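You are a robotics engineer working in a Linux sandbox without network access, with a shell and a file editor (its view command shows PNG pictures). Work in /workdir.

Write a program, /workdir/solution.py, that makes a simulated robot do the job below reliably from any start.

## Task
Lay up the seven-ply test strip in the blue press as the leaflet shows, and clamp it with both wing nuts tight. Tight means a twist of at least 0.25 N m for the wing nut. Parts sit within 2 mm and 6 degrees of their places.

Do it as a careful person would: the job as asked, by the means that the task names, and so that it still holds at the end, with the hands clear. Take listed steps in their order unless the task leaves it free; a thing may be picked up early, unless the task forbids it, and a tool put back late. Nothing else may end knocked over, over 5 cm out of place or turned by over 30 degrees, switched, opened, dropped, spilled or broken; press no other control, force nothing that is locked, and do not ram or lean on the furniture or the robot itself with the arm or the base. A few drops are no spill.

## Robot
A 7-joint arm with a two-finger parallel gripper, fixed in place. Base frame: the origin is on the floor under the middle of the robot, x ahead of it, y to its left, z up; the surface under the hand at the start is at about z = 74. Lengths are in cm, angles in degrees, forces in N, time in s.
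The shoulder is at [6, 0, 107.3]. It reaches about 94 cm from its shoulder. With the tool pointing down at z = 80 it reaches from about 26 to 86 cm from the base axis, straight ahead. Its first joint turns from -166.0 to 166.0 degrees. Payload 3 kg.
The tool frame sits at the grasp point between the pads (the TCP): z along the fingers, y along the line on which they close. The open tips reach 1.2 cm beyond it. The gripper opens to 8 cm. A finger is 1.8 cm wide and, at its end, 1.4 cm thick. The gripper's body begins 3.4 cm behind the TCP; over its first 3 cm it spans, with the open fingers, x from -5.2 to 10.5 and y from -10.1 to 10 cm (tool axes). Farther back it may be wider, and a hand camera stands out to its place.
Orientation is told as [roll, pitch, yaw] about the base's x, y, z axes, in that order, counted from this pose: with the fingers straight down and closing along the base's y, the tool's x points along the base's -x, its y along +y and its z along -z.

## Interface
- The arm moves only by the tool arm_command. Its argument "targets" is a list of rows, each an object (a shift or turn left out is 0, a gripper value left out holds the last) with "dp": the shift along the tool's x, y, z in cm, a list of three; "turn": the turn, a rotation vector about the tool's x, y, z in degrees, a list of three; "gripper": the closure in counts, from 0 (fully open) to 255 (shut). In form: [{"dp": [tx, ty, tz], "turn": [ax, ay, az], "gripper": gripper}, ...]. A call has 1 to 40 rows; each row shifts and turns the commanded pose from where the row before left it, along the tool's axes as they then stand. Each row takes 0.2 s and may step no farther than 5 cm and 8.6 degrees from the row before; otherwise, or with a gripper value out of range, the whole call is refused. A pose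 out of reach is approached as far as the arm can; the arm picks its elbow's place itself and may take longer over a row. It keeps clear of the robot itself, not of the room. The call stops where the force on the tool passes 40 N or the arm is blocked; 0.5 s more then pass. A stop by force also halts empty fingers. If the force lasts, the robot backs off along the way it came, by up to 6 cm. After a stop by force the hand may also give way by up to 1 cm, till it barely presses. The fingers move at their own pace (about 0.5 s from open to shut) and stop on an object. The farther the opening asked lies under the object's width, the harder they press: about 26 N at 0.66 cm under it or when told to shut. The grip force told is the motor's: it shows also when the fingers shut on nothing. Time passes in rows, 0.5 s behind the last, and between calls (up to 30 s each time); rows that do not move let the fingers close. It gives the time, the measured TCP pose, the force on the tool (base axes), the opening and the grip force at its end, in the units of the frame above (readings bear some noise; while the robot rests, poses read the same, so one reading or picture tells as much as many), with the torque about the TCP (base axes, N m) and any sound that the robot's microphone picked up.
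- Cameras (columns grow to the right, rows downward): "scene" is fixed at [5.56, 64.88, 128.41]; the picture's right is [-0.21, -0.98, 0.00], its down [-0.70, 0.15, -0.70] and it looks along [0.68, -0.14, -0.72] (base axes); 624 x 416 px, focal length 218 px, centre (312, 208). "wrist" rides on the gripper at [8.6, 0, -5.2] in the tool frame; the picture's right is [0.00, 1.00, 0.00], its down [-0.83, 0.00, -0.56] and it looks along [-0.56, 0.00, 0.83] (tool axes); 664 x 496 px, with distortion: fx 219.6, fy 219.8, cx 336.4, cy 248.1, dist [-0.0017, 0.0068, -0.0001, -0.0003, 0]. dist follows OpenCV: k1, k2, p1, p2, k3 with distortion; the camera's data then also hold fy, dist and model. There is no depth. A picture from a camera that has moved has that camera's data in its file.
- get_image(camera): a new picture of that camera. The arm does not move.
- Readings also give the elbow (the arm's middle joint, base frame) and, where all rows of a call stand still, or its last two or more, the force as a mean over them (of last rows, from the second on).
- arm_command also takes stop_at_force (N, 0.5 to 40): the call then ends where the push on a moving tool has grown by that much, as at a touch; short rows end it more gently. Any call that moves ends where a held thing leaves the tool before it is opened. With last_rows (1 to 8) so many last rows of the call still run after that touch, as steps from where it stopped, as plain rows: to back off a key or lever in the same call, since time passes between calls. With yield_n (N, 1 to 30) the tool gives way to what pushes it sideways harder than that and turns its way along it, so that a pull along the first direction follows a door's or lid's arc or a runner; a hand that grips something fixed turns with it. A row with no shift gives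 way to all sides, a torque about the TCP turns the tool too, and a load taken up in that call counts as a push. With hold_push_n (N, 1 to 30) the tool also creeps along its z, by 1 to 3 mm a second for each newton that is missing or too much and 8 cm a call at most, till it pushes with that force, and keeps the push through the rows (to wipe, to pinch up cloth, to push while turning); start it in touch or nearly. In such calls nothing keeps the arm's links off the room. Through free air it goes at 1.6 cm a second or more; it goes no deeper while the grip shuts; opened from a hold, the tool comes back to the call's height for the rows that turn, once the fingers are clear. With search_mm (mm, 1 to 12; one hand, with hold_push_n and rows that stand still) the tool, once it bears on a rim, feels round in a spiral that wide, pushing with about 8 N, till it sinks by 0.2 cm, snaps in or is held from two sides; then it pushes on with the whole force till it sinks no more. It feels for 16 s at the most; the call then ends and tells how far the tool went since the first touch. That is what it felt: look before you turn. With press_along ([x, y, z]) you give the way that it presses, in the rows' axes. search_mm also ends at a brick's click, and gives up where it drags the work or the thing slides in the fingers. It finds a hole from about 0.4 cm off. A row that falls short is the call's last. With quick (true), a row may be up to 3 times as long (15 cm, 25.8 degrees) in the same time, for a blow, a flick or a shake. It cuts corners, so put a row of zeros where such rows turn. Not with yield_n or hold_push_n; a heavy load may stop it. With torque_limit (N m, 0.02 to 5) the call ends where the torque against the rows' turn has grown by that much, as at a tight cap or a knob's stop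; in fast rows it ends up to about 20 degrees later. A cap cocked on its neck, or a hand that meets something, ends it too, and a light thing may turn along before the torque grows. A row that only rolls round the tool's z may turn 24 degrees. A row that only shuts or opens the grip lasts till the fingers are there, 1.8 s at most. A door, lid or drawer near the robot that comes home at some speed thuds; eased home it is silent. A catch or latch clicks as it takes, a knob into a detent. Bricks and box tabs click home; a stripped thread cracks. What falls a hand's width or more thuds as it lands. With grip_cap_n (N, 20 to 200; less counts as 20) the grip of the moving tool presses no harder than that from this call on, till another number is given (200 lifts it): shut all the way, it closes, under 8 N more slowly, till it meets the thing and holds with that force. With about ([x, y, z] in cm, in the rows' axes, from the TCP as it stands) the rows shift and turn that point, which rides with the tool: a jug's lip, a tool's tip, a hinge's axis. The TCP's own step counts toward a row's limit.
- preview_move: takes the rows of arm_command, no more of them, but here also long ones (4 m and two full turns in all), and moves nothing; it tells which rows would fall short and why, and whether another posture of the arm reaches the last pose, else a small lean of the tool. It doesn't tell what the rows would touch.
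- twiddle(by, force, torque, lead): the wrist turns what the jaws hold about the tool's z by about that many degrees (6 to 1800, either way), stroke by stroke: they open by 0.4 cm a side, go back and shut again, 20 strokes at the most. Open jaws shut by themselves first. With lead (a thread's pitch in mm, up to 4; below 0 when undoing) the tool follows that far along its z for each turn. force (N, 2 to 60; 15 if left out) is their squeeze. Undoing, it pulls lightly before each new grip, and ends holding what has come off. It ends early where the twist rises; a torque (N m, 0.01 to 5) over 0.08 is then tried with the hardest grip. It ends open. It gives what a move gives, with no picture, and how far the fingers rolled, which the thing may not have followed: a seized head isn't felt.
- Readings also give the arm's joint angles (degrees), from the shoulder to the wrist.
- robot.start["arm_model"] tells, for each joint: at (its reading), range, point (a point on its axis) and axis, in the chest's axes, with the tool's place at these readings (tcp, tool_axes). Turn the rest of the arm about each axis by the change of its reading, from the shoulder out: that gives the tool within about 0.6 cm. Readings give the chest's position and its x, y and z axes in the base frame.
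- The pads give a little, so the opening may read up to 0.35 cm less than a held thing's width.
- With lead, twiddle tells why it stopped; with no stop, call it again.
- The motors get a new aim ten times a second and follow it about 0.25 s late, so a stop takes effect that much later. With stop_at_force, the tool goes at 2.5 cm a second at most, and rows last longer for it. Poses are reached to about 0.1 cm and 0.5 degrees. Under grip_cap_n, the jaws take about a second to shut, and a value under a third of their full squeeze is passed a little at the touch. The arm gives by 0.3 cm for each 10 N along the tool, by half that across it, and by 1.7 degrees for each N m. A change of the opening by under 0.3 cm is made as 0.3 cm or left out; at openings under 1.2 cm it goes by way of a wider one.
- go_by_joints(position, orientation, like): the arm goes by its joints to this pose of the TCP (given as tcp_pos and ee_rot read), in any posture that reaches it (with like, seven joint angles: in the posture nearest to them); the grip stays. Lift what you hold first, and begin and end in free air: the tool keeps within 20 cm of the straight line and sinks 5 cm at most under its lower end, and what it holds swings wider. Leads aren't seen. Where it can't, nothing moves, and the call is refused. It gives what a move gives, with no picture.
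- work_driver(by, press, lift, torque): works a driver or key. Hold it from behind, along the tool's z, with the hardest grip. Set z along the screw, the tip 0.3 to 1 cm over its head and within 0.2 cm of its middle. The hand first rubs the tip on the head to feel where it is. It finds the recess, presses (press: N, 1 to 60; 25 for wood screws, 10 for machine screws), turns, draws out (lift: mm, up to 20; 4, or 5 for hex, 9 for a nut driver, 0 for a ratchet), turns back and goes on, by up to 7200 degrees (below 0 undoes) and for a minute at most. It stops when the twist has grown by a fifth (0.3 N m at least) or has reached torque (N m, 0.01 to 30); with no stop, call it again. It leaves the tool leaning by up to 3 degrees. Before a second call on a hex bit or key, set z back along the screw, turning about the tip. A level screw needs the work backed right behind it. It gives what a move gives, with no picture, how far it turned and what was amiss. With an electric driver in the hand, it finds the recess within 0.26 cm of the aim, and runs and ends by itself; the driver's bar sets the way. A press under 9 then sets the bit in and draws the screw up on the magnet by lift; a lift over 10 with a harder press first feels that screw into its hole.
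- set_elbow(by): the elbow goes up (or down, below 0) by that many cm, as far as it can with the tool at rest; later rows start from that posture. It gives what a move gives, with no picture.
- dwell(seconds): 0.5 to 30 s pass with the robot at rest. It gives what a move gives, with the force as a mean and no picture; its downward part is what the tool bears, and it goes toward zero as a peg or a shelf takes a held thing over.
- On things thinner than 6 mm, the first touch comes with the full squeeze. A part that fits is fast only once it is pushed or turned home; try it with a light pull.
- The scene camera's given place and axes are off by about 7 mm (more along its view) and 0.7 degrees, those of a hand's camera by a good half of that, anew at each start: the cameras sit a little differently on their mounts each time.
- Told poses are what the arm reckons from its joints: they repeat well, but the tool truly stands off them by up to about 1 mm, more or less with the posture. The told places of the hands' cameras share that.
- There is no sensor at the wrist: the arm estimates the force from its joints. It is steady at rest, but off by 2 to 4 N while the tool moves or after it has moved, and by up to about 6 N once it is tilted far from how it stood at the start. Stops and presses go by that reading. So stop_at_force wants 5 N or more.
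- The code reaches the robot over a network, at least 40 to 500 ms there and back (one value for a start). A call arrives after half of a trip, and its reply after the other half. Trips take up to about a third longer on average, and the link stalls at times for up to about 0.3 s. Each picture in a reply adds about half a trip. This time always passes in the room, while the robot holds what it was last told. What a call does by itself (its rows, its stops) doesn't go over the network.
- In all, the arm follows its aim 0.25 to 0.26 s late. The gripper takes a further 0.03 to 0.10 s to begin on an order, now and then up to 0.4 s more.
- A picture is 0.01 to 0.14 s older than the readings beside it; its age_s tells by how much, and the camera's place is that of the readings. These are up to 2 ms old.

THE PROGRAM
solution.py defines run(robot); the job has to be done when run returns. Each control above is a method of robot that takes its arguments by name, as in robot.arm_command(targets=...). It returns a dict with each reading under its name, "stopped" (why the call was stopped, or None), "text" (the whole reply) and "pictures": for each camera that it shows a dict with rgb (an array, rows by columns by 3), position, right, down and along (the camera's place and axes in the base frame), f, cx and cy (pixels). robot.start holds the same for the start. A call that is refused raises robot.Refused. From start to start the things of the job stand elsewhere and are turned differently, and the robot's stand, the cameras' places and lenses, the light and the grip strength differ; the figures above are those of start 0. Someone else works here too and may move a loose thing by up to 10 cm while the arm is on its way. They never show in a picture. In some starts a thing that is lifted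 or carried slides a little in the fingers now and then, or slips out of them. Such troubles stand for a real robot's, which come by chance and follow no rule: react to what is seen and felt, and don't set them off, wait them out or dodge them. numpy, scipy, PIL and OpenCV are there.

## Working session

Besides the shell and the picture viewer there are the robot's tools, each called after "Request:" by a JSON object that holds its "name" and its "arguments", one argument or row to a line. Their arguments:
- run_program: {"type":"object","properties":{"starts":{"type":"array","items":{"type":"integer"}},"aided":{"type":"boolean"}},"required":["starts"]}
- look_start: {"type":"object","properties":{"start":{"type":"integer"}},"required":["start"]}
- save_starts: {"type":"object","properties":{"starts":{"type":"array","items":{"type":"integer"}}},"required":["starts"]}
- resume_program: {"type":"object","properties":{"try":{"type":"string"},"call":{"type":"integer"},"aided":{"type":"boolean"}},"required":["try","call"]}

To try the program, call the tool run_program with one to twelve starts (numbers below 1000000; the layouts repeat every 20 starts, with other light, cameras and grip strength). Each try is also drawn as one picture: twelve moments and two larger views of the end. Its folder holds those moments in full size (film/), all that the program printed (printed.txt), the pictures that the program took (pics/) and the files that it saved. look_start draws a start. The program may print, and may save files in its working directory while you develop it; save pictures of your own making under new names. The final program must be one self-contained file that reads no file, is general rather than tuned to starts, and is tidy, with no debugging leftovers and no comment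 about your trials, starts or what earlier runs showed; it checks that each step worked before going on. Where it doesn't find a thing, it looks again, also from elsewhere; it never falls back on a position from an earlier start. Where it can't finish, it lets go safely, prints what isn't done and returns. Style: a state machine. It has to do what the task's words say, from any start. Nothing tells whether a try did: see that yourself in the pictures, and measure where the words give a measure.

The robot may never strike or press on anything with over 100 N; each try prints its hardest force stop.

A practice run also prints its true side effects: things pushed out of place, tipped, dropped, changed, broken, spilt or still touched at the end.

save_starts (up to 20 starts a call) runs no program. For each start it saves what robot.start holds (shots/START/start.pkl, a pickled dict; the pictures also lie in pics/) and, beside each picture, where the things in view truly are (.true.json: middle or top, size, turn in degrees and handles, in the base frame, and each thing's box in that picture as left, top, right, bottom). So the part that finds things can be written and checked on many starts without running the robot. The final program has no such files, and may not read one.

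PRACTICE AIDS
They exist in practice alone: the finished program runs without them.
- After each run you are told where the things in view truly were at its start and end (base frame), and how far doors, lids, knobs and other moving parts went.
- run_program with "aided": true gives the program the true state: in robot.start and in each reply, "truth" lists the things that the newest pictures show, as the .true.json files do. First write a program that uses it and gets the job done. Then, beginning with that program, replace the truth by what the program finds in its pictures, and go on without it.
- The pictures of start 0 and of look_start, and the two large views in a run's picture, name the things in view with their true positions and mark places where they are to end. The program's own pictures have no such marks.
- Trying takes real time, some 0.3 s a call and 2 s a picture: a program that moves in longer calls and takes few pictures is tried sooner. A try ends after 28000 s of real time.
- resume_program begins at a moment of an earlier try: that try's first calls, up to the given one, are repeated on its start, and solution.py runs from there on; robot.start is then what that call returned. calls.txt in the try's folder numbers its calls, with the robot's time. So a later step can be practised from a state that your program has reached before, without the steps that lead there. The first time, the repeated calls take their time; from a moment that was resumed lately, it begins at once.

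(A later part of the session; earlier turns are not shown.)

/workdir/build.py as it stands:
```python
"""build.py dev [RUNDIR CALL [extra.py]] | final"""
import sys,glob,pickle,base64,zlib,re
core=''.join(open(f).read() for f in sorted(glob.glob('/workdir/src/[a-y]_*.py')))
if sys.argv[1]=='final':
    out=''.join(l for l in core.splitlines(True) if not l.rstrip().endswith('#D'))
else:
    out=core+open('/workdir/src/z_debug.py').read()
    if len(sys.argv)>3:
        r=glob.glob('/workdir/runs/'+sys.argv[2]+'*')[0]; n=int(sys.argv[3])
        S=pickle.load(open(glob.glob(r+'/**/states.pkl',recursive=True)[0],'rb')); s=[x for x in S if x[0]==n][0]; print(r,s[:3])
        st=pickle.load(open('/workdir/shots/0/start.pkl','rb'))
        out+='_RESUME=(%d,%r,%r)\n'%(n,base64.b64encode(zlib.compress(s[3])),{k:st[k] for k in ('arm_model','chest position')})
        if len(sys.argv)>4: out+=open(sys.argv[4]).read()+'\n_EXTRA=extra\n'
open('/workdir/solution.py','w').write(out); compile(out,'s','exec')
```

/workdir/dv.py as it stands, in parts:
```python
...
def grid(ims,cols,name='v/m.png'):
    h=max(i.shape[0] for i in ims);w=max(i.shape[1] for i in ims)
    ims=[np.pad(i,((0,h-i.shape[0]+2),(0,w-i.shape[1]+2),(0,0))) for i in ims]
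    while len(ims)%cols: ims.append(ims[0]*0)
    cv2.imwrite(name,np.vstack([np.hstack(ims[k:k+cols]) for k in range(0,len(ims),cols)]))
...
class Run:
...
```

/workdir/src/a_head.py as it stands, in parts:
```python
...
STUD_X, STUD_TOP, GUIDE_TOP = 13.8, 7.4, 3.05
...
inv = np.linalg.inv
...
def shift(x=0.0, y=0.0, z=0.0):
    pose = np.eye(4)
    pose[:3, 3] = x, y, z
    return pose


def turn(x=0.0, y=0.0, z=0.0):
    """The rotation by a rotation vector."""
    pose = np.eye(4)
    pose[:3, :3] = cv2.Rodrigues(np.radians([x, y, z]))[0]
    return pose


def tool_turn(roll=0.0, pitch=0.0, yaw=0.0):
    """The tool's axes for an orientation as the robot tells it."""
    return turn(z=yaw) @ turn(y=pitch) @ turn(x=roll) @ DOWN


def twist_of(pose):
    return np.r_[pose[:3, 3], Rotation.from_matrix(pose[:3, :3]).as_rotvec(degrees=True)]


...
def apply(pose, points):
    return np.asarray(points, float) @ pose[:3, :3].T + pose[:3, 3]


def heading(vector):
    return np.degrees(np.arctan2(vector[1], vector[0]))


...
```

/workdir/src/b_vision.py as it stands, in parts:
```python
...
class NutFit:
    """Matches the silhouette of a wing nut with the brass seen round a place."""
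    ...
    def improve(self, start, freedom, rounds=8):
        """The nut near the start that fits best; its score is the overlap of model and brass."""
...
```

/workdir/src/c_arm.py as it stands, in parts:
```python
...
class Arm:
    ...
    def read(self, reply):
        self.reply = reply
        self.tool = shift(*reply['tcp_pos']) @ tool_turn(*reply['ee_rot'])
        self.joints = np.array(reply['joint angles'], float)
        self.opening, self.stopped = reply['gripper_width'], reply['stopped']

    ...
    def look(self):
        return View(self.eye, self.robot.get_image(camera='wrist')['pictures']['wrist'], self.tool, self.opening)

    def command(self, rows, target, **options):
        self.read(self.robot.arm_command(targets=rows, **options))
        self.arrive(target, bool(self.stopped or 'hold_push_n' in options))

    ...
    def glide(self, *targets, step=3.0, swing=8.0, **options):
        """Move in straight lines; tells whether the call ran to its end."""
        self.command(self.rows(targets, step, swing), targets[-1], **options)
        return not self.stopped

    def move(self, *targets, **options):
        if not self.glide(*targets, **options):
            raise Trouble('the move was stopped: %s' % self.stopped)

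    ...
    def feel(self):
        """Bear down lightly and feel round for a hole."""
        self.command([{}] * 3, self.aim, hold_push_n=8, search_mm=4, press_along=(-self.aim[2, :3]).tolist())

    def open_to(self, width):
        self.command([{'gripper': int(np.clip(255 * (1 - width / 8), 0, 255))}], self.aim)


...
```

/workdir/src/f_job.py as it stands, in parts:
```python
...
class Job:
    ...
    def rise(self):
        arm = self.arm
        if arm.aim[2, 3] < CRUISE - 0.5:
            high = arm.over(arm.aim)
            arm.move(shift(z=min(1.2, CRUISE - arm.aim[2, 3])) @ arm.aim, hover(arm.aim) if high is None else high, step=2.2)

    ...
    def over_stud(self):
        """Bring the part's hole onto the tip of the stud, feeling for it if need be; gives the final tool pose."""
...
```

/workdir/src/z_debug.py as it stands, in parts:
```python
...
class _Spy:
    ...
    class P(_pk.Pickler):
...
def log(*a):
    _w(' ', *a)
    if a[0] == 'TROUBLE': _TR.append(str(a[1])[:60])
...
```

View /workdir/v/m.png

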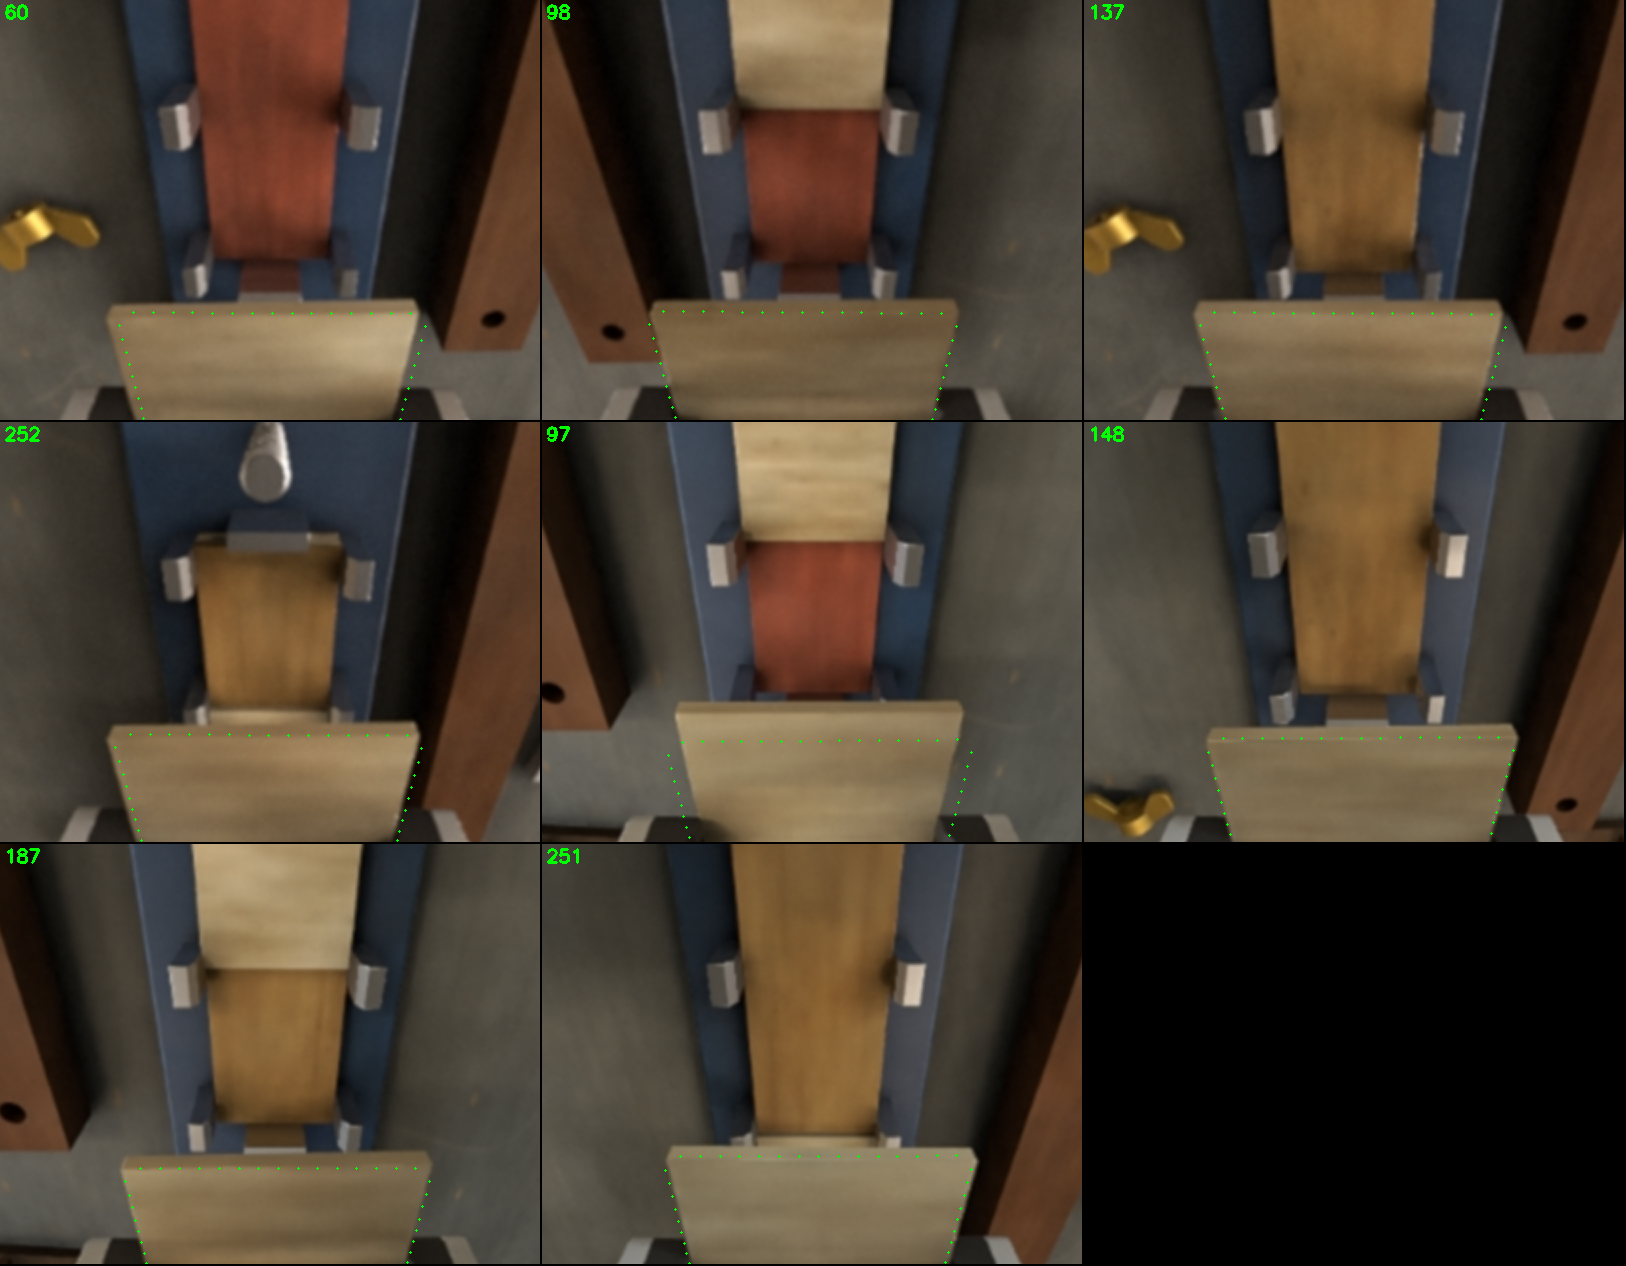

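```bash
cd /workdir && grep -E "^  (placed|let go|butted|TROUBLE|locate|grip)" runs/012_start0/log.txt | cut -c1-150 | sed -e 's/  */ /g' | sed -n '66,84p'; echo; grep -E -B7 -A22 "TROUBLE the pressure" runs/012_start5/log.txt | grep -v view | cut -c1-150
```

```text
 butted [ 0.45 -0.03 2.58 -0.1 0.16 -0.03]
 placed crossband 2 of ply 6 [-0.2 -0.04 0.06 -0.02 -0.42 -0.07] [(15, 0.4), (21, 0.86), (0, 0), (21, 0.86), (0, 0)]
 TROUBLE the crossband 2 of ply 6 does not lie right
 grip crossband 21.55 (array([ 48.17, 41.64, 78.72, 32.06, -13.01, 131.5 ]), 6.6)
 locate [ 49.59 40.2 77.59 -5.36 2.58 134.28] 0.5841269841269842 [(15, 0.47), (21, 0.57), (0, 0), (21, 0.71), (0, 0)]
 TROUBLE the crossband is not where it was
 grip crossband 2.51 (array([ 22.91, 63.96, 79.5 , -15.31, 36.54, 44.92]), 6.6)
 locate [ 22.17 63.76 79.16 -28.07 57.25 36.51] 0.6190476190476191 [(15, 1.0), (21, 0.48), (13, 0.0), (21, 1.0), (0, 0)]
 TROUBLE the crossband is not where it was
 grip crossband 21.66 (array([ 48.13, 41.53, 78.85, 32.33, -17.64, 132.35]), 6.6)
 locate [ 49.62 40.1 77.66 -5.29 -2.18 134.57] 0.6603174603174603 [(15, 0.6), (21, 0.67), (0, 0), (21, 0.71), (0, 0)]
 locate [ 49.71 40.04 77.65 -2.31 -0.84 134.48] 0.3821428571428571 [(30, 0.27), (42, 0.55), (15, 0.0), (42, 0.71), (0, 0)]
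 TROUBLE the crossband is not where it was
 grip crossband 0.63 (array([ 23.01, 62.36, 78.99, 33.41, -25.22, 33.1 ]), 6.6)
 locate [ 21.83 62.62 78.38 30.85 -29.05 44.98] 0.30238095238095236 [(15, 0.07), (21, 0.33), (15, 0.67), (21, 0.14), (0, 0)]
 TROUBLE the crossband is not where it was
 grip crossband 0.63 (array([ 23.07, 62.44, 78.92, 32.26, -23.34, 34.01]), 6.6)
 locate [ 21.82 62.73 78.13 29.5 -27.67 47.99] 0.3619047619047619 [(15, 0.07), (21, 0.14), (15, 1.0), (21, 0.24), (0, 0)]
 TROUBLE the crossband is not where it was

   #281 pic
  locate [34.01  3.07 74.93  0.08 -0.12 81.83] 1.0 [(15, 1.0), (40, 1.0), (15, 1.0), (40, 1.0), (0, 0)]
   #282 arm t=451 p=[34.19, 4.41, 78.91] r=[0.1, 0.0, -98.1] F=[-2.0, 1.7, 0.8] T=[0.04, -0.42, 0.19] w=6.59 g=0  joints allow a turn about the tool's
   #283 pic
  locate [34.13  3.07 75.49 -2.64 -4.64 81.41] 0.4949074074074074 [(30, 0.5), (80, 0.55), (30, 0.13), (54, 0.8), (0, 0)]
  TROUBLE the pressure plate is not where it was
== recover [13 laid] after call 283 t=451 cpu=59
   #284 dwe t=453 p=[34.2, 4.42, 78.93] r=[0.1, 0.0, -98.1] F=[-1.8, 1.6, 0.6] T=[0.04, -0.4, 0.18] w=6.59 g=0  mean force: [-1.92, 1.55, 0.56]
   #285 arm t=454 p=[34.29, 4.34, 79.45] r=[0.2, 0.0, -98.1] F=[-2.5, 0.7, -0.3] T=[0.05, -0.43, -0.04] w=6.59 g=0  out of reach, approached as far as
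== search [13 laid] after call 285 t=454 cpu=59
   #286 arm t=455 p=[34.31, 4.37, 79.44] r=[-0.3, -0.2, -98.1] F=[-2.6, 0.3, -0.9] T=[0.02, -0.44, -0.03] w=7.99 g=0  mean force: [-2.62, 0.47, -0.85]
   #287 go_ t=457 p=[39.96, 3.73, 92.06] r=[-10.1, -0.1, -83.7] F=[0.2, 0.2, -1.3] T=[-0.03, -0.18, -0.06] w=7.99 g=0  
   #288 pic
   #289 go_ t=460 p=[40.01, 3.73, 92.03] r=[-0.1, 9.9, 6.2] F=[-0.3, 0.4, 0.8] T=[-0.02, -0.24, 0.13] w=7.99 g=0  
   #290 pic
   #291 go_ t=464 p=[40.01, 3.75, 92.02] r=[10.1, 0.1, 96.3] F=[0.0, -1.1, -0.6] T=[0.13, -0.21, -0.04] w=7.99 g=0  
   #292 pic
  spot pressure plate 1.00 1.00 [33.38 -3.5  74.89  0.23 -0.11 81.1 ]
  spot pressure plate 0.63 1.00 [33.38 -3.5  74.89  0.22 -0.12 81.1 ]
  spot pressure plate 0.59 0.35 [ 31.86  -3.74  77.15 -52.02 -44.76  72.  ]
  spot pressure plate 0.58 0.35 [ 33.7   -2.48  79.43 -17.33  22.19  80.34]
  spot pressure plate 0.58 0.18 [ 28.61  10.15  79.28 -10.5    3.91  99.  ]
  spot pressure plate 0.58 0.21 [28.09 -3.39 79.05 -4.63 -7.91 91.37]
  spot pressure plate 0.50 1.00 [33.38 -3.5  74.89  0.23 -0.12 81.1 ]
  spot pressure plate 0.45 0.16 [27.12 15.08 77.98  2.31 -3.74 90.46]
```

```bash
cd /workdir && for s in 5 6 1; do echo "=== $s"; awk '/== choose \[14 laid\]/{f=1} f' runs/012_start$s/log.txt | grep -E "^  (placed|let go|butted|TROUBLE|locate|grip|nut|in hand)|^== (start_th|park)" | cut -c1-110 | sed -e 's/  */ /g' -e 's/\[(.*//' | paste - - ; done
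```

```text
=== 5
 nut [ 64.92 17.79 74.89 19.43 -114.59 -117.49] tilt 88.4519185742478 [64.51 18.92 74.92] 0.9142788485	 grip wing nut 11.57 (array([64.66, 18.5 , 75.28, 0. , -0. , 19.93]), 2.9)
 locate [ 64.89 17.77 74.94 19.34 -114.38 -117.69] 0.9071780155226284 	 locate [ 64.86 17.76 74.93 19.41 -114.38 -117.88] 0.9029409408221071 
 in hand [-0.03 0.05 0.01 0.68 1.41 0.97] 0.75 	 in hand [ 0.07 0.05 0.04 2.61 -3.65 0.12] 0.68 
== park [14 laid] after call 325 t=529 cpu=80	 grip clamp beam 1.27 (array([43.46, 4.01, 77.1 , 0.02, -0.06, 92.12]), 5.4)
 locate [43.32 8.57 76.94 0.22 -0.26 92.1 ] 0.9727272727272727 	 locate [43.3 8.58 76.93 -0.68 -1.05 92.08] 0.9636363636363636 
 in hand [-0.06 -0.07 0.06 0.08 -0.35 -0.18] 0.8 	 let go [-0.04 -0. 6.35 0.1 -0.05 -0.05]
 placed clamp beam [-0.08 -0.08 -0.13 -0.18 -0.38 0.11] 	 grip washer 0.11 (array([61.96, 52.97, 76.39, 0. , 0. , 20. ]), 4.199999999999999)
 locate [62.01 52.99 76. -0. 0.01 -0. ] 1.0 	 locate [62.07 53.01 75.87 -0.02 -0.22 -0. ] 1.0 
 in hand [-0.08 -0.05 0.05 0.15 -0.32 -0. ] 0.89 	 let go [ 13.77 -0.05 7.14 -0.08 -0.28 -119.84]
 placed washer 1 [-0.06 0. -0.03 -0.02 -0.15 -0. ] 	 grip washer 0.92 (array([62.24, 58.75, 76.47, 1.39, -7.92, 19.97]), 4.199999999999999)
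 locate [62.29 58.79 75.94 -0.01 0.01 -0. ] 1.0 	 locate [62.33 58.8 75.88 -0.2 0.02 -0. ] 0.9666666666666668 
 in hand [-0.02 0. 0. 0.04 0.05 -0.01] 0.93 	 let go [ -13.79 0. 7.16 0.28 0.15 -119.72]
 placed washer 2 [-0.12 -0.02 -0.06 -0.09 0.3 -0. ] 	 nut [ 34.58 26.47 74.81 51.29 -90.02 -89.61] tilt 89.44593541022256 [33.54 27.06 74.82] 0.917145517587505
 grip wing nut 9.35 (array([ 33.1 , 27.3 , 75.57, -41.76, 10.9 , 145.65]), 6.8)	 locate [ 34.53 26.49 74.77 51.37 -89.99 -89.56] 0.9180859064066063 
 locate [ 34.54 26.53 74.76 51.68 -89.83 -89.44] 0.9017077430977946 	 in hand [-0.01 0.01 -0.04 0.97 -0.85 0.64] 0.9 
 in hand [0. 0.04 0.01 0.66 1.24 0.16] 0.77 	== park [17 laid] after call 394 t=647 cpu=105
 nut [ 37.77 19.74 74.04 30.97 -10.46 -5.49] tilt 32.678368533074405 [37.53 19.13 75.05] 0.59191877603419	 TROUBLE the nut is not where it was
 nut [ 37.64 19.4 73.88 -5.26 -2.88 159.03] tilt 4.251284178908545 [37.55 19.37 75.08] 0.853963825511884	 grip wing nut 1.14 (array([ 37.53, 19.37, 75.48, 2.05, -3.75, -20.87]), 3.36)
 locate [ 37.68 19.34 73.9 -4.91 -2.15 159.58] 0.7681199348521318 	 locate [ 37.59 19.3 73.94 0.12 0.5 159.94] 0.7782573470799271 
 in hand [ 0.01 0.01 0.03 -0.04 0.56 -0.48] 0.83 	 in hand [ 0.1 0.04 0.11 1.09 -0.48 -0.18] 0.78 
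== start_thread [17 laid] after call 428 t=704 cpu=112	
=== 6
 nut [ 58.38 38.87 74.95 87.15 -27.13 -26.7 ] tilt 90.17102934907186 [57.7 37.88 74.95] 0.926115722531615	 grip wing nut 11.37 (array([57.42, 37.46, 75.48, -7.77, 14.72, 55.27]), 6.8)
 locate [ 58.4 38.87 74.97 87.17 -27.17 -26.75] 0.9420331585933122 	 locate [ 58.38 38.86 74.98 87.22 -27.15 -26.89] 0.9205835666298862 
 in hand [-0. -0.03 -0.09 0.61 1.13 -0.6 ] 0.9 	 in hand [ 0.07 -0.02 0.06 -0.27 -0.43 -0.63] 0.91 
== park [14 laid] after call 294 t=472 cpu=64	 grip clamp beam 1.3 (array([ 43.48, 24.5 , 77.15, 0.08, -0.08, 140.48]), 5.4)
 locate [ 39.95 27.42 76.98 0.29 -0.17 140.41] 1.0 	 locate [ 39.92 27.42 77.01 -0.4 -1.35 140.4 ] 1.0 
 in hand [ 0.02 -0.04 -0.02 0.06 -0.08 -0.05] 0.97 	 let go [-0.03 0.01 6.37 0.1 0.02 0.07]
 placed clamp beam [ 0.03 -0.03 -0.03 0.04 -0.16 0. ] 	 grip washer 0.49 (array([29.64, 70.57, 76.37, 0. , 0. , 40. ]), 4.199999999999999)
 locate [29.67 70.56 76.01 0. 0. 0. ] 1.0 	 locate [29.69 70.58 75.93 0.56 -0.25 0. ] 0.95 
 TROUBLE the move was stopped: stopped in row 6: the held thing left the tool; the commanded pose is now the 	 grip washer 2.19 (array([ 31.37, 69.82, 76.48, 13.6 , 31.14, -38.64]), 4.199999999999999)
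 locate [31.18 70.01 75.77 17.84 18.01 0.06] 1.0 	 locate [31.18 70.02 75.7 18.43 17.35 -0.14] 1.0 
 in hand [ 0.02 0.02 -0.11 -1.21 -1.67 -0.16] 0.92 	 let go [ 13.85 0.03 6.98 -0.33 -0.14 -119.91]
 placed washer 1 [ 0.03 0.01 -0.01 0.02 0.05 -0. ] 	 grip washer 0.1 (array([25.78, 74.92, 76.35, -0. , -0. , 60. ]), 4.199999999999999)
 locate [25.93 75.06 75.99 -0. -0.01 0. ] 1.0 	 locate [25.92 75.05 76.02 0.07 -0.02 0. ] 0.9333333333333332 
 in hand [-0.01 0. 0.02 -0.05 0.13 0. ] 0.8 	 let go [-13.81 -0.01 7.14 -0.08 0.18 179.97]
 placed washer 2 [ 0.01 -0.06 -0.04 -0. 0.17 0. ] 	 nut [ 43.88 12.42 74.93 83.27 -42.2 -43.91] tilt 90.30928056393259 [42.9 11.73 74.93] 0.923411641001871
 grip wing nut 7.6 (array([ 42.49, 11.44, 75.57, 9.75, -30.99, 33.99]), 6.8)	 locate [ 43.86 12.4 74.93 83.22 -42.1 -43.62] 0.920823338436624 
 locate [ 43.87 12.41 74.91 82.88 -42.21 -43.32] 0.8711399105100679 	 in hand [-0. -0.01 -0.04 0.33 0.51 -0.72] 0.66 
 in hand [-0. -0.02 -0.03 -0.06 1.17 -0.75] 0.65 	== park [17 laid] after call 388 t=623 cpu=88
 nut [21.71 35.62 74.01 -0.14 0.55 39.36] tilt 0.5599083944210523 [21.72 35.63 75.21] 0.8594505421637306	 grip wing nut 0.03 (array([ 21.72, 35.63, 75.61, 0.36, 0.6 , 129.36]), 6.699999999999999)
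 locate [21.67 35.62 73.96 0.15 0.53 39.43] 0.876781045538782 	 locate [21.67 35.62 73.97 0.29 0.13 39.37] 0.8821236648885844 
 in hand [ 0.08 -0.03 -0.02 0.14 -1.2 0.12] 0.86 	 in hand [-0.1 0.05 0.08 1.55 3.49 -0.36] 0.84 
== start_thread [17 laid] after call 408 t=655 cpu=90	
=== 1
 nut [ 65.02 37.58 75.02 12.94 123.76 118.4 ] tilt 92.53798772190373 [65.27 38.75 74.97] 0.915434811523350	 grip wing nut 12.7 (array([ 67.08, 38.62, 75.49, 20.87, 5.64, -148.48]), 2.9)
 locate [ 65.02 37.56 75.05 12.97 123.55 118.44] 0.8980546615952615 	 locate [ 65.04 37.58 75.09 12.53 123.22 118.85] 0.8988682618285752 
 in hand [-0. 0. -0. 0. -0. 0.] 0.0 	 in hand [ 0. 0. -0. 0. -0. -0.] 0.0 
== park [14 laid] after call 298 t=461 cpu=59	 nut [ 38.16 51.78 75.08 81.48 -27.74 10.34] tilt 85.92142938792122 [37.9 50.61 75.16] 0.878648615516777
 grip wing nut 15.11 (array([ 37.99, 51.05, 75.46, 0. , -0. , -36.37]), 2.9)	 locate [ 38.16 51.79 75.11 81.58 -27.72 10.39] 0.8902274311231658 
 locate [ 38.11 51.79 75.21 81.38 -27.73 10.2 ] 0.8858210134155554 	 TROUBLE something is in the way of the fingers
 nut [ 38.29 51.76 74.91 70.58 -29.93 6.91] tilt 76.6037915582042 [37.91 50.65 75.19] 0.9068647318343034	 grip wing nut 14.37 (array([ 38.05, 51.07, 75.53, -2.99, -7.62, -42.83]), 2.9)
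 locate [ 38.26 51.75 74.95 70.39 -29.66 7.07] 0.883281353560388 	 locate [ 38.22 51.76 75.01 70.38 -29.13 7.06] 0.8809419302416381 
 TROUBLE something is in the way of the fingers	 nut [ 38.29 51.81 74.91 71.22 -29.99 6.23] tilt 77.22619666039203 [37.9 50.71 75.17] 0.904005732448732
 grip wing nut 16.15 (array([ 38.05, 51.12, 75.67, -28.56, 11.29, 134.38]), 2.9)	 locate [ 38.28 51.84 74.93 71.06 -30.18 6.42] 0.8993511198876362 
 locate [ 38.29 51.83 74.95 70.91 -30.3 6.47] 0.8992279504929468 	 in hand [-0.13 0.12 -0.12 0.4 1.28 5.84] 0.62 
 in hand [-0.02 0.18 0.05 1.86 -4.53 6.48] 0.86 	 in hand [-0.01 0.03 -0.02 -0.28 -1.06 1.12] 0.85 
== park [14 laid] after call 360 t=561 cpu=82	 grip clamp beam 1.29 (array([ 48.82, 25.75, 77.16, -0.06, -0.04, 129.55]), 5.4)
 locate [ 45.93 29.29 77. 0.2 -0.16 129.54] 1.0 	 locate [ 45.92 29.28 76.99 0.02 -0.23 129.52] 0.9954545454545455 
 in hand [-0.01 -0.07 -0.03 0.05 0.06 -0.1 ] 0.93 	 let go [-0.02 0. 6.31 0.2 0.26 -0.04]
 placed clamp beam [-0.02 -0.03 -0.07 0.04 -0.11 0.06] 	 grip washer 1.34 (array([ 29.48, 72.99, 76.64, 0. , -0. , -160. ]), 4.199999999999999)
 locate [29.44 72.96 76.02 -0. -0. 0. ] 1.0 	 locate [29.43 72.95 75.97 -0.1 0.03 0. ] 1.0 
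 in hand [-0.08 -0.07 0.1 0.5 -1.32 0. ] 1.0 	 let go [ 13.77 0.16 6.78 0.3 -0.62 -150.54]
 placed washer 1 [ 0.07 -0.06 -0.01 -0.03 0.18 -0. ] 	 grip washer 1.3 (array([25.3 , 77.04, 76.62, -0. , -0. , 60. ]), 4.199999999999999)
 locate [25.31 76.99 76. -0. -0. 0. ] 1.0 	 locate [25.3 76.98 76.03 0.02 -0.02 0. ] 1.0 
 in hand [ 0.04 0.05 0.01 -0.2 0.05 0. ] 0.92 	 let go [ -13.81 0.03 6.9 0.39 0.04 -179.86]
 placed washer 2 [-0.06 -0.04 -0.04 -0.01 -0.22 -0. ] 	 nut [ 34.41 26.18 75.04 34.97 -110.17 -104.36] tilt 93.04499953455296 [33.71 27.16 74.98] 0.920209311
 grip wing nut 9.96 (array([ 33.42, 27.56, 75.58, -43.42, 22.42, 119.31]), 6.8)	 locate [ 34.34 26.21 75.05 35.03 -110.31 -104.23] 0.9155950783614409 
 locate [ 34.36 26.2 75.07 35.08 -110.47 -104.22] 0.9051224517089504 	 in hand [ 0.14 -0. -0.01 0.01 -3.75 0.24] 0.7 
 in hand [ 0.07 -0.05 0.06 0.24 -0.94 1.09] 0.88 	== park [17 laid] after call 436 t=686 cpu=107
 nut [42.71 24.46 74.03 -0.53 0.75 80.51] tilt 0.8452180427916882 [42.71 24.48 75.23] 0.8661617502333984	 grip wing nut 0.15 (array([ 42.72, 24.48, 75.63, 0.22, 1.24, 170.51]), 6.699999999999999)
 locate [42.69 24.48 73.99 -0.19 0.88 80.7 ] 0.8675448108986631 	 locate [42.66 24.49 73.95 0.39 0.27 80.74] 0.8831640901587899 
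 in hand [ 0.05 -0.04 -0. 0.58 -1.68 -0.37] 0.91 	 in hand [ 0.05 -0.03 0.04 0.5 -1.02 -0.07] 0.85 
== start_thread [17 laid] after call 456 t=715 cpu=109	
```

```bash
cd /workdir && cat > ex5.py <<'E'
def extra(job):
    arm=job.arm; P=job.bench.press.pose
    def where(tag): log(tag, twist_of(inv(P) @ arm.tool @ job.held), 'q7', arm.joints[6])
    job.over_stud(); where('above'); arm.look()
    arm.glide(shift(z=-1.6) @ arm.aim, step=0.1, stop_at_force=7); where('touch')
    arm.look()
    arm.feel(); where('felt')
    for k in range(6):
        arm.command([{'turn':[0,0,12]}]*5, arm.aim, hold_push_n=8, torque_limit=0.3); where('turned')
        if arm.joints[6]>100: break
    arm.look()
    arm.open_to(6.8); where('open')
    job.holding=False
    job.rise(); arm.look()
E
python build.py dev 012_start6 408 ex5.py
```

```text
/workdir/runs/012_start6 (408, 'start_thread', 17)
```

Request:
{"name": "resume_program", "arguments": {
  "try": "012_start6",
  "call": 408
}}

```text
start 6: the program ran to its end; ended at 691 s after 15 calls; force stops 0; side effects: none; picture: runs/013_start6/film.png
truly, at the start (base frame, cm): face veneer middle [58.2, 3.5, 75.9], turned -71.0 degrees; crossband middle [-1.4, 59.3, 76.0], turned -52.0 degrees; crossband middle [4.7, 52.4, 76.0], turned -49.0 degrees; crossband middle [10.7, 45.4, 76.0], turned -50.0 degrees; core veneer middle [65.9, 6.4, 75.9], turned -69.0 degrees; crossband middle [4.9, 64.7, 76.0], turned -47.0 degrees; crossband middle [10.9, 57.8, 76.0], turned -49.0 degrees; crossband middle [17.0, 50.8, 76.0], turned -49.0 degrees; core veneer middle [81.3, 12.0, 75.9], turned -70.0 degrees; crossband middle [11.2, 70.2, 76.0], turned -52.0 degrees; crossband middle [17.2, 63.2, 76.0],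 turned -51.0 degrees; crossband middle [23.2, 56.3, 76.0], turned -47.0 degrees; face veneer middle [73.5, 9.4, 75.9], turned -70.0 degrees; pressure plate middle [27.8, 27.4, 74.5], turned -48.0 degrees; clamp beam middle [39.9, 27.4, 75.5], turned -40.0 degrees; thick washer middle [25.8, 74.9, 75.8], turned -48.0 degrees
truly, at the end (base frame, cm): face veneer middle [45.6, 37.1, 75.9], turned -45.0 degrees; crossband middle [45.5, 37.2, 76.3], turned -45.0 degrees; crossband middle [40.6, 42.1, 76.3], turned -45.0 degrees; core veneer middle [45.6, 37.1, 76.6], turned -45.0 degrees; crossband middle [40.6, 42.1, 77.5], turned -45.0 degrees; crossband middle [40.6, 42.1, 76.9], turned -45.0 degrees; core veneer middle [45.6, 37.1, 77.2], turned -45.0 degrees; crossband middle [45.6, 37.2, 77.5], turned -45.0 degrees; face veneer middle [45.6, 37.1, 77.9], turned -45.0 degrees; pressure plate middle [45.7, 37.1, 78.5], turned -45.0 degrees; clamp beam middle [45.6, 37.1, 80.5], turned -45.0 degrees; thick washer middle [55.4, 27.3, 82.2], turned -93.0 degrees; thick washer middle [35.9, 46.8, 82.2], turned 25.0 degrees; wing nut middle [36.8, 61.2, 75.8], turned -155.0 degrees; wing nut middle [35.9, 46.9, 84.5], turned 164.0 degrees; nut board middle [32.6, 67.7, 74.8], turned -49.0 degrees
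laid 17 t 690.5 []
```

```bash
cd /workdir && grep -v view runs/013_start6/log.txt | sed -e 's/joints allow.*//' | cut -c1-420
```

```text
   #409 arm t=656 p=[35.87, 46.93, 85.46] r=[2.0, -2.4, -105.0] F=[-2.0, 2.4, 0.3] T=[-0.2, -0.45, -0.06] w=5.33 g=38  
  above [13.82 -0.02  7.94  0.01  0.01 30.26] q7 -192.7
   #410 pic
   #411 arm t=658 p=[35.84, 46.92, 85.09] r=[2.0, -2.4, -105.0] F=[-0.1, 2.3, 3.2] T=[-0.17, -0.1, -0.1] w=5.33 g=38 STOP stopped in row 6: the force on the tool changed by as much as was asked; the commanded pose now lies on the row's line, as far along as the tool got 
  touch [13.83  0.01  7.57  0.01  0.01 30.26] q7 -192.6
   #412 pic
   #413 arm t=676 p=[35.82, 46.87, 85.01] r=[1.8, -2.0, -104.7] F=[11.3, 8.3, 7.4] T=[-0.3, 0.12, 0.03] w=5.33 g=37  mean force: [-0.31, 3.69, 9.0] | 
  felt [13.82  0.05  7.49 -0.33 -0.29 30.55] q7 -191.8
   #414 arm t=677 p=[35.82, 46.87, 84.98] r=[2.1, 0.4, -164.6] F=[8.1, 6.9, 4.8] T=[0.28, -0.06, -0.13] w=5.33 g=39  
  turned [ 13.81   0.02   7.46  -2.7    0.83 -29.34] q7 -136.1
   #415 arm t=679 p=[35.83, 46.87, 84.93] r=[1.5, 2.7, 135.4] F=[8.8, 4.7, 10.3] T=[-0.28, 0.43, -0.05] w=5.33 g=38  
  turned [ 13.74   0.04   7.42  -4.38   3.6  -89.28] q7 -79.4
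   #416 arm t=681 p=[35.84, 46.89, 84.81] r=[-1.0, 2.3, 75.5] F=[11.0, 10.1, 6.2] T=[-0.26, 0.66, 0.02] w=5.33 g=38  
  turned [  13.75    0.07    7.3    -5.56    5.06 -149.09] q7 -24.6
   #417 arm t=683 p=[35.84, 46.87, 84.72] r=[-2.0, -0.4, 15.4] F=[8.1, 7.9, 9.5] T=[0.36, 0.06, 0.07] w=5.33 g=38  
  turned [ 13.77   0.09   7.21   4.55  -4.01 150.46] q7 30.7
   #418 arm t=685 p=[35.83, 46.86, 84.68] r=[-1.5, -2.8, -44.5] F=[11.2, 9.3, 4.7] T=[-0.27, -0.02, 0.01] w=5.33 g=38  
  turned [13.79  0.12  7.17  3.08 -2.42 90.57] q7 86.1
   #419 arm t=687 p=[35.85, 46.79, 84.56] r=[1.1, -1.9, -104.6] F=[14.4, 6.5, 2.1] T=[0.12, 0.85, 0.07] w=5.33 g=38  
  turned [13.77  0.1   7.04 -0.24 -1.   30.62] q7 119.5
   #420 pic
   #421 arm t=689 p=[35.86, 46.78, 84.54] r=[1.5, -2.0, -104.6] F=[-0.7, 3.1, -0.1] T=[-0.15, -0.15, 0.15] w=6.82 g=0  mean force: [-0.57, 3.08, -0.06] | 
  open [13.74  0.09  7.02 -0.25 -0.59 30.64] q7 118.3
   #422 arm t=690 p=[35.35, 46.7, 87.36] r=[1.8, -2.3, -104.6] F=[-1.4, 1.6, 0.0] T=[0.05, -0.25, -0.15] w=6.82 g=0  
   #423 pic
```

View /workdir/runs/013_start6/film.png

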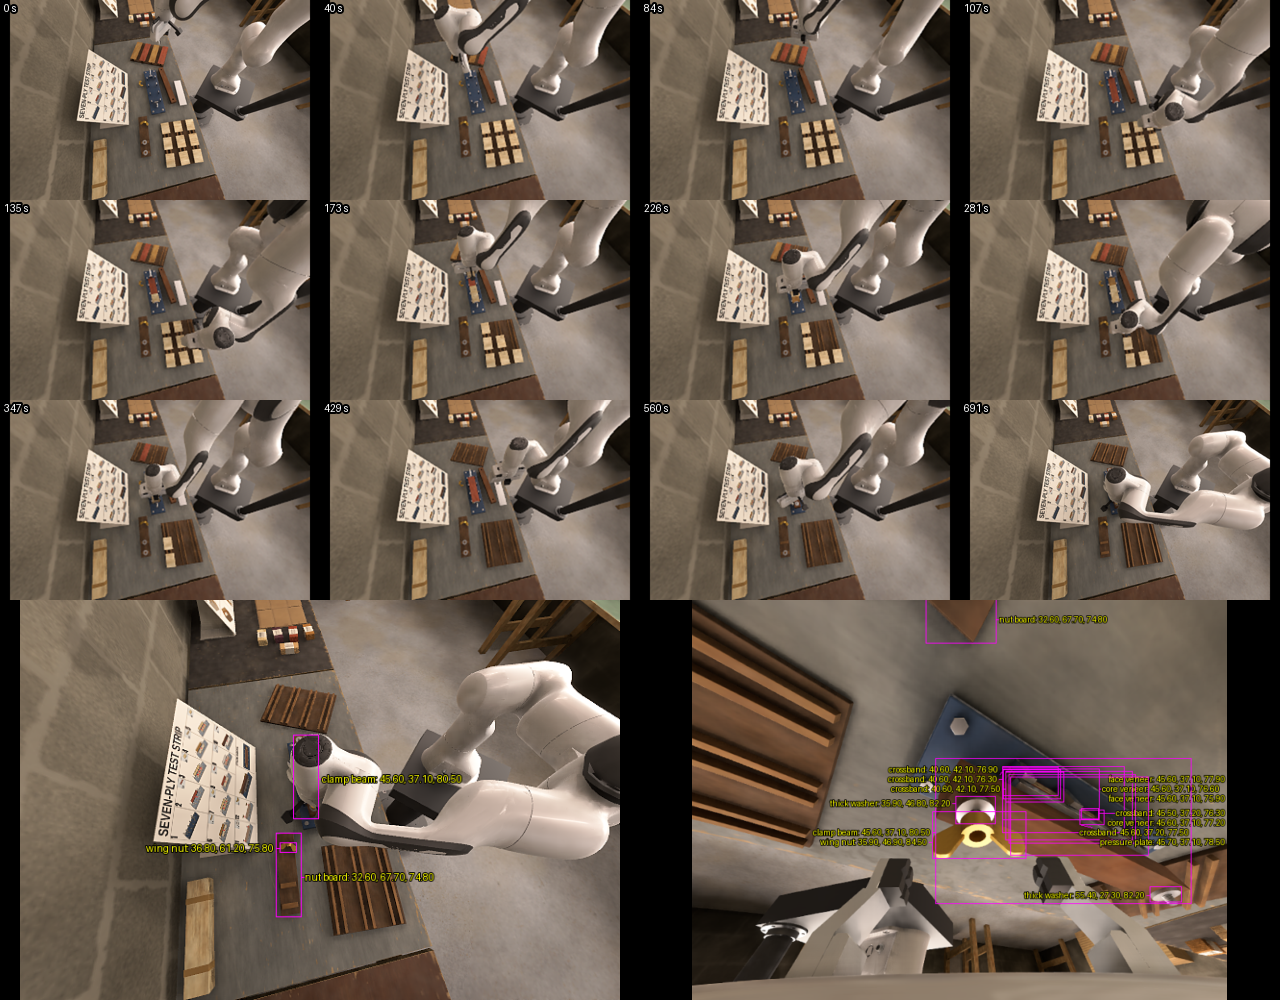

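```bash
cd /workdir && grep -E "#41[3-9]" runs/013_start6/log.txt | sed -e 's/.*g=//' | cut -c1-420; cat > t4.py <<'E'
from dv import *
r=Run('013_start6') if 0 else None
F=sorted(glob.glob('runs/013_start6/pics/*wrist.png')); print(F)
grid([cv2.resize(cv2.imread(f)[170:400,200:480],None,fx=2.5,fy=2.5,interpolation=cv2.INTER_CUBIC) for f in F[-4:]],2)
E
python t4.py
```

```text
37  mean force: [-0.31, 3.69, 9.0] | joints allow a turn about the tool's z of: [350.0, -50.0] | the tool went since the first touch: [-0.01, 0.0, -0.01]
39  joints allow a turn about the tool's z of: [290.0, -110.0]
38  joints allow a turn about the tool's z of: [230.0, -170.0]
38  joints allow a turn about the tool's z of: [170.0, -230.0]
38  joints allow a turn about the tool's z of: [110.0, -290.0]
38  joints allow a turn about the tool's z of: [50.0, -350.0]
38  joints allow a turn about the tool's z of: [0.0, -360.0]
['runs/013_start6/pics/454_wrist.png', 'runs/013_start6/pics/456_wrist.png', 'runs/013_start6/pics/459_wrist.png', 'runs/013_start6/pics/467_wrist.png', 'runs/013_start6/pics/470_wrist.png']
```

View /workdir/v/m.png

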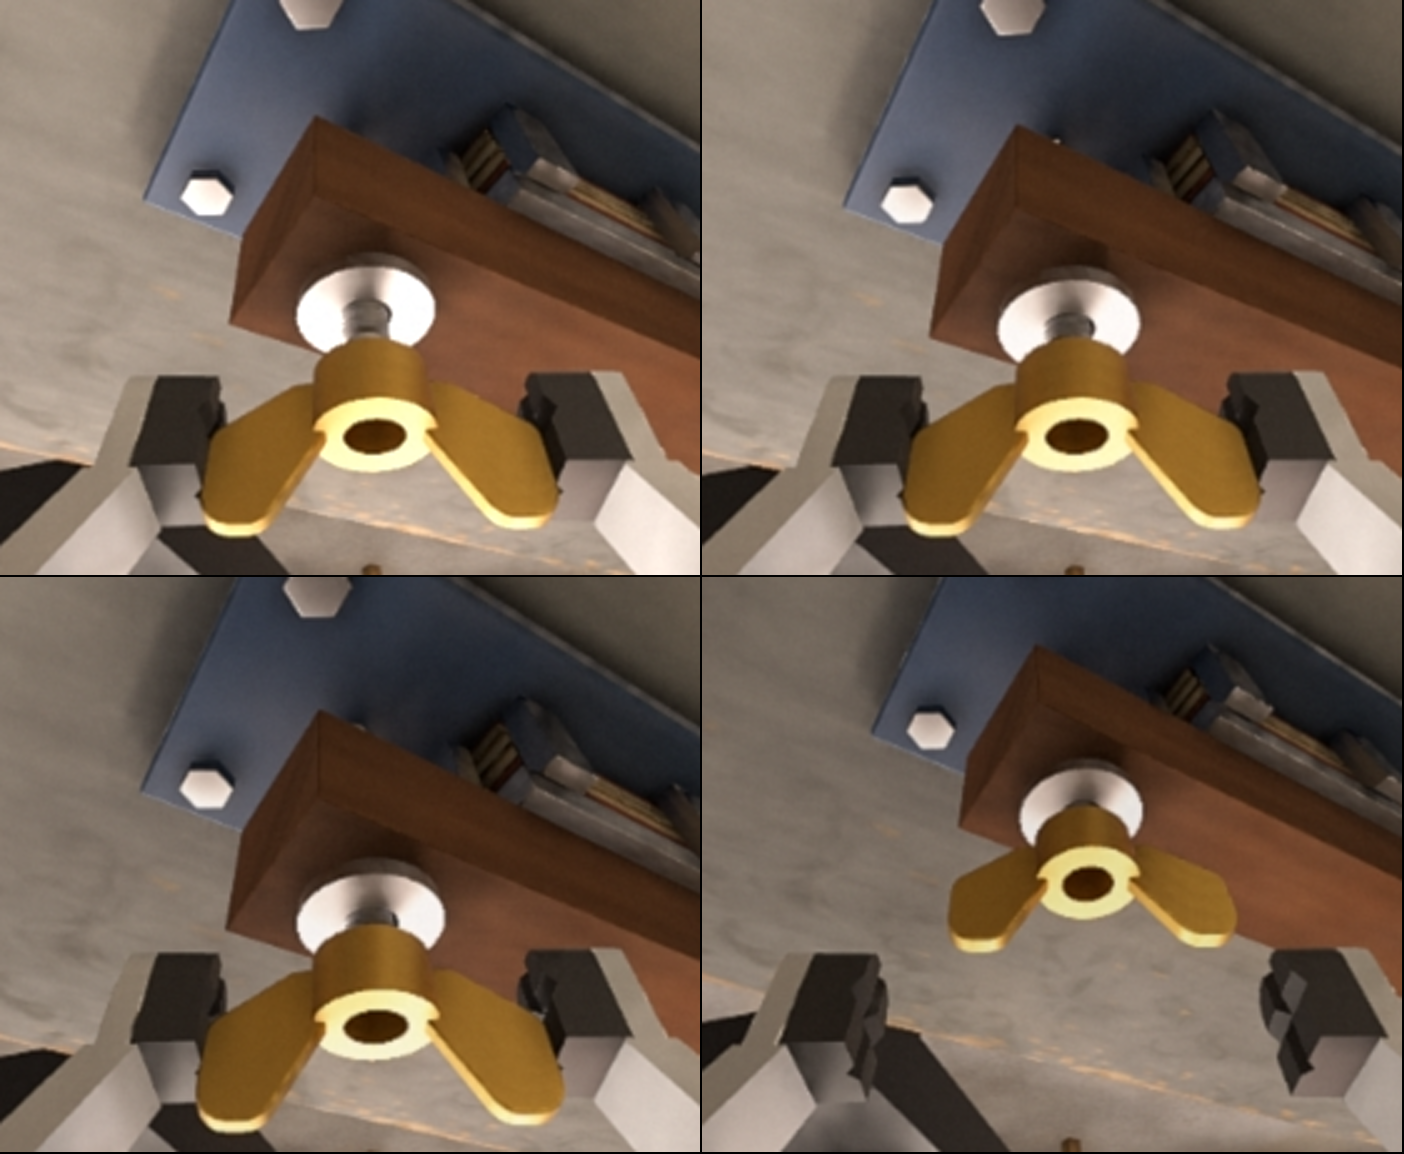

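```bash
cd /workdir && cat > ex5.py <<'E'
def extra(job):
    arm=job.arm; P=job.bench.press.pose
    def where(tag): log(tag, twist_of(inv(P) @ arm.tool), 'q7', arm.joints[6])
    job.over_stud(); where('above')
    arm.glide(shift(z=-1.6) @ arm.aim, step=0.1, stop_at_force=7); where('touch')
    S=P@shift(STUD_X)
    t0=arm.aim
    def spun(t,a,dz=0): return S@shift(z=dz)@turn(z=-a)@inv(S)@t
    arm.glide(*[spun(t0,a) for a in np.arange(7.5,271,7.5)], hold_push_n=5, torque_limit=0.3); where('first')
    arm.open_to(6.6); job.holding=False
    v=arm.look()
    nut=NutFit([v],apply(S,(0,0,8.7))).improve(arm.tool@job.held,(0.1,0.1,0.5,5,5,10)); log('nut',twist_of(inv(S)@nut.pose),nut.score)
    yaw=heading((inv(S)@arm.tool)[:3,1])-90
    z=7.4+1.6
    for k in range(16):
        back=180*int((arm.joints[6]+215)//180)
        start=S@shift(z=z)@tool_turn(yaw=yaw)
        arm.command([{'turn':[0,0,-back/8]}]*8, arm.aim@turn(z=-back)) if 0<back<=180 else None
        yaw+=back; start=S@shift(z=z)@tool_turn(yaw=yaw)
        arm.move(start)
        v=arm.look()
        nut=NutFit([v],apply(S,(0,0,8.7))).improve(S@shift(z=z-1.6)@turn(z=yaw+90),(0.1,0.1,0.5,5,5,10)); log('nut',twist_of(inv(S)@nut.pose),nut.score)
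        arm.open_to(0)
        ok=arm.glide(*[spun(start,a,-a*0.15/360) for a in np.arange(4.5,181,4.5)], torque_limit=0.3); where('stroke')
        if not ok: break
        yaw-=180; z-=0.075
        arm.open_to(6.6)
    for k in range(14):
        arm.read(job.robot.dwell(seconds=0.5))
        arm.glide(spun(arm.aim,3), swing=1); where('more')
    arm.open_to(6.6); arm.look()
    job.rise(); arm.look()
E
python build.py dev 012_start6 408 ex5.py
```

```text
/workdir/runs/012_start6 (408, 'start_thread', 17)
```

Request:
{"name": "resume_program", "arguments": {
  "try": "012_start6",
  "call": 408
}}

```text
start 6: the program ran to its end; ended at 734 s after 48 calls; force stops 0; side effects: none; picture: runs/014_start6/film.png
truly, at the start (base frame, cm): face veneer middle [58.2, 3.5, 75.9], turned -71.0 degrees; crossband middle [-1.4, 59.3, 76.0], turned -52.0 degrees; crossband middle [4.7, 52.4, 76.0], turned -49.0 degrees; crossband middle [10.7, 45.4, 76.0], turned -50.0 degrees; core veneer middle [65.9, 6.4, 75.9], turned -69.0 degrees; crossband middle [4.9, 64.7, 76.0], turned -47.0 degrees; crossband middle [10.9, 57.8, 76.0], turned -49.0 degrees; crossband middle [17.0, 50.8, 76.0], turned -49.0 degrees; core veneer middle [81.3, 12.0, 75.9], turned -70.0 degrees; crossband middle [11.2, 70.2, 76.0], turned -52.0 degrees; crossband middle [17.2, 63.2, 76.0], turned -51.0 degrees; crossband middle [23.2, 56.3, 76.0], turned -47.0 degrees; face veneer middle [73.5, 9.4, 75.9], turned -70.0 degrees; pressure plate middle [27.8, 27.4, 74.5], turned -48.0 degrees; clamp beam middle [39.9, 27.4, 75.5], turned -40.0 degrees; thick washer middle [25.8, 74.9, 75.8], turned -48.0 degrees
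truly, at the end (base frame, cm): face veneer middle [45.6, 37.1, 75.9], turned -45.0 degrees; crossband middle [45.6, 37.1, 76.9], turned -45.0 degrees; crossband middle [45.5, 37.2, 76.3], turned -45.0 degrees; crossband middle [40.6, 42.1, 76.3], turned -45.0 degrees; core veneer middle [45.6, 37.1, 76.6], turned -45.0 degrees; crossband middle [40.6, 42.1, 77.5], turned -45.0 degrees; crossband middle [40.6, 42.1, 76.9], turned -45.0 degrees; core veneer middle [45.6, 37.1, 77.2], turned -45.0 degrees; crossband middle [45.6, 37.2, 77.5], turned -45.0 degrees; face veneer middle [45.6, 37.1, 77.9], turned -45.0 degrees; pressure plate middle [45.7, 37.1, 78.5], turned -45.0 degrees; clamp beam middle [45.6, 37.1, 80.5], turned -45.0 degrees; thick washer middle [35.9, 46.8, 82.2], turned 25.0 degrees; wing nut middle [36.8, 61.2, 75.8], turned -155.0 degrees; wing nut middle [35.9, 46.9, 84.5], turned -3.0 degrees; nut board middle [32.6, 67.7, 74.8], turned -49.0 degrees
laid 17 t 734.2 []
```

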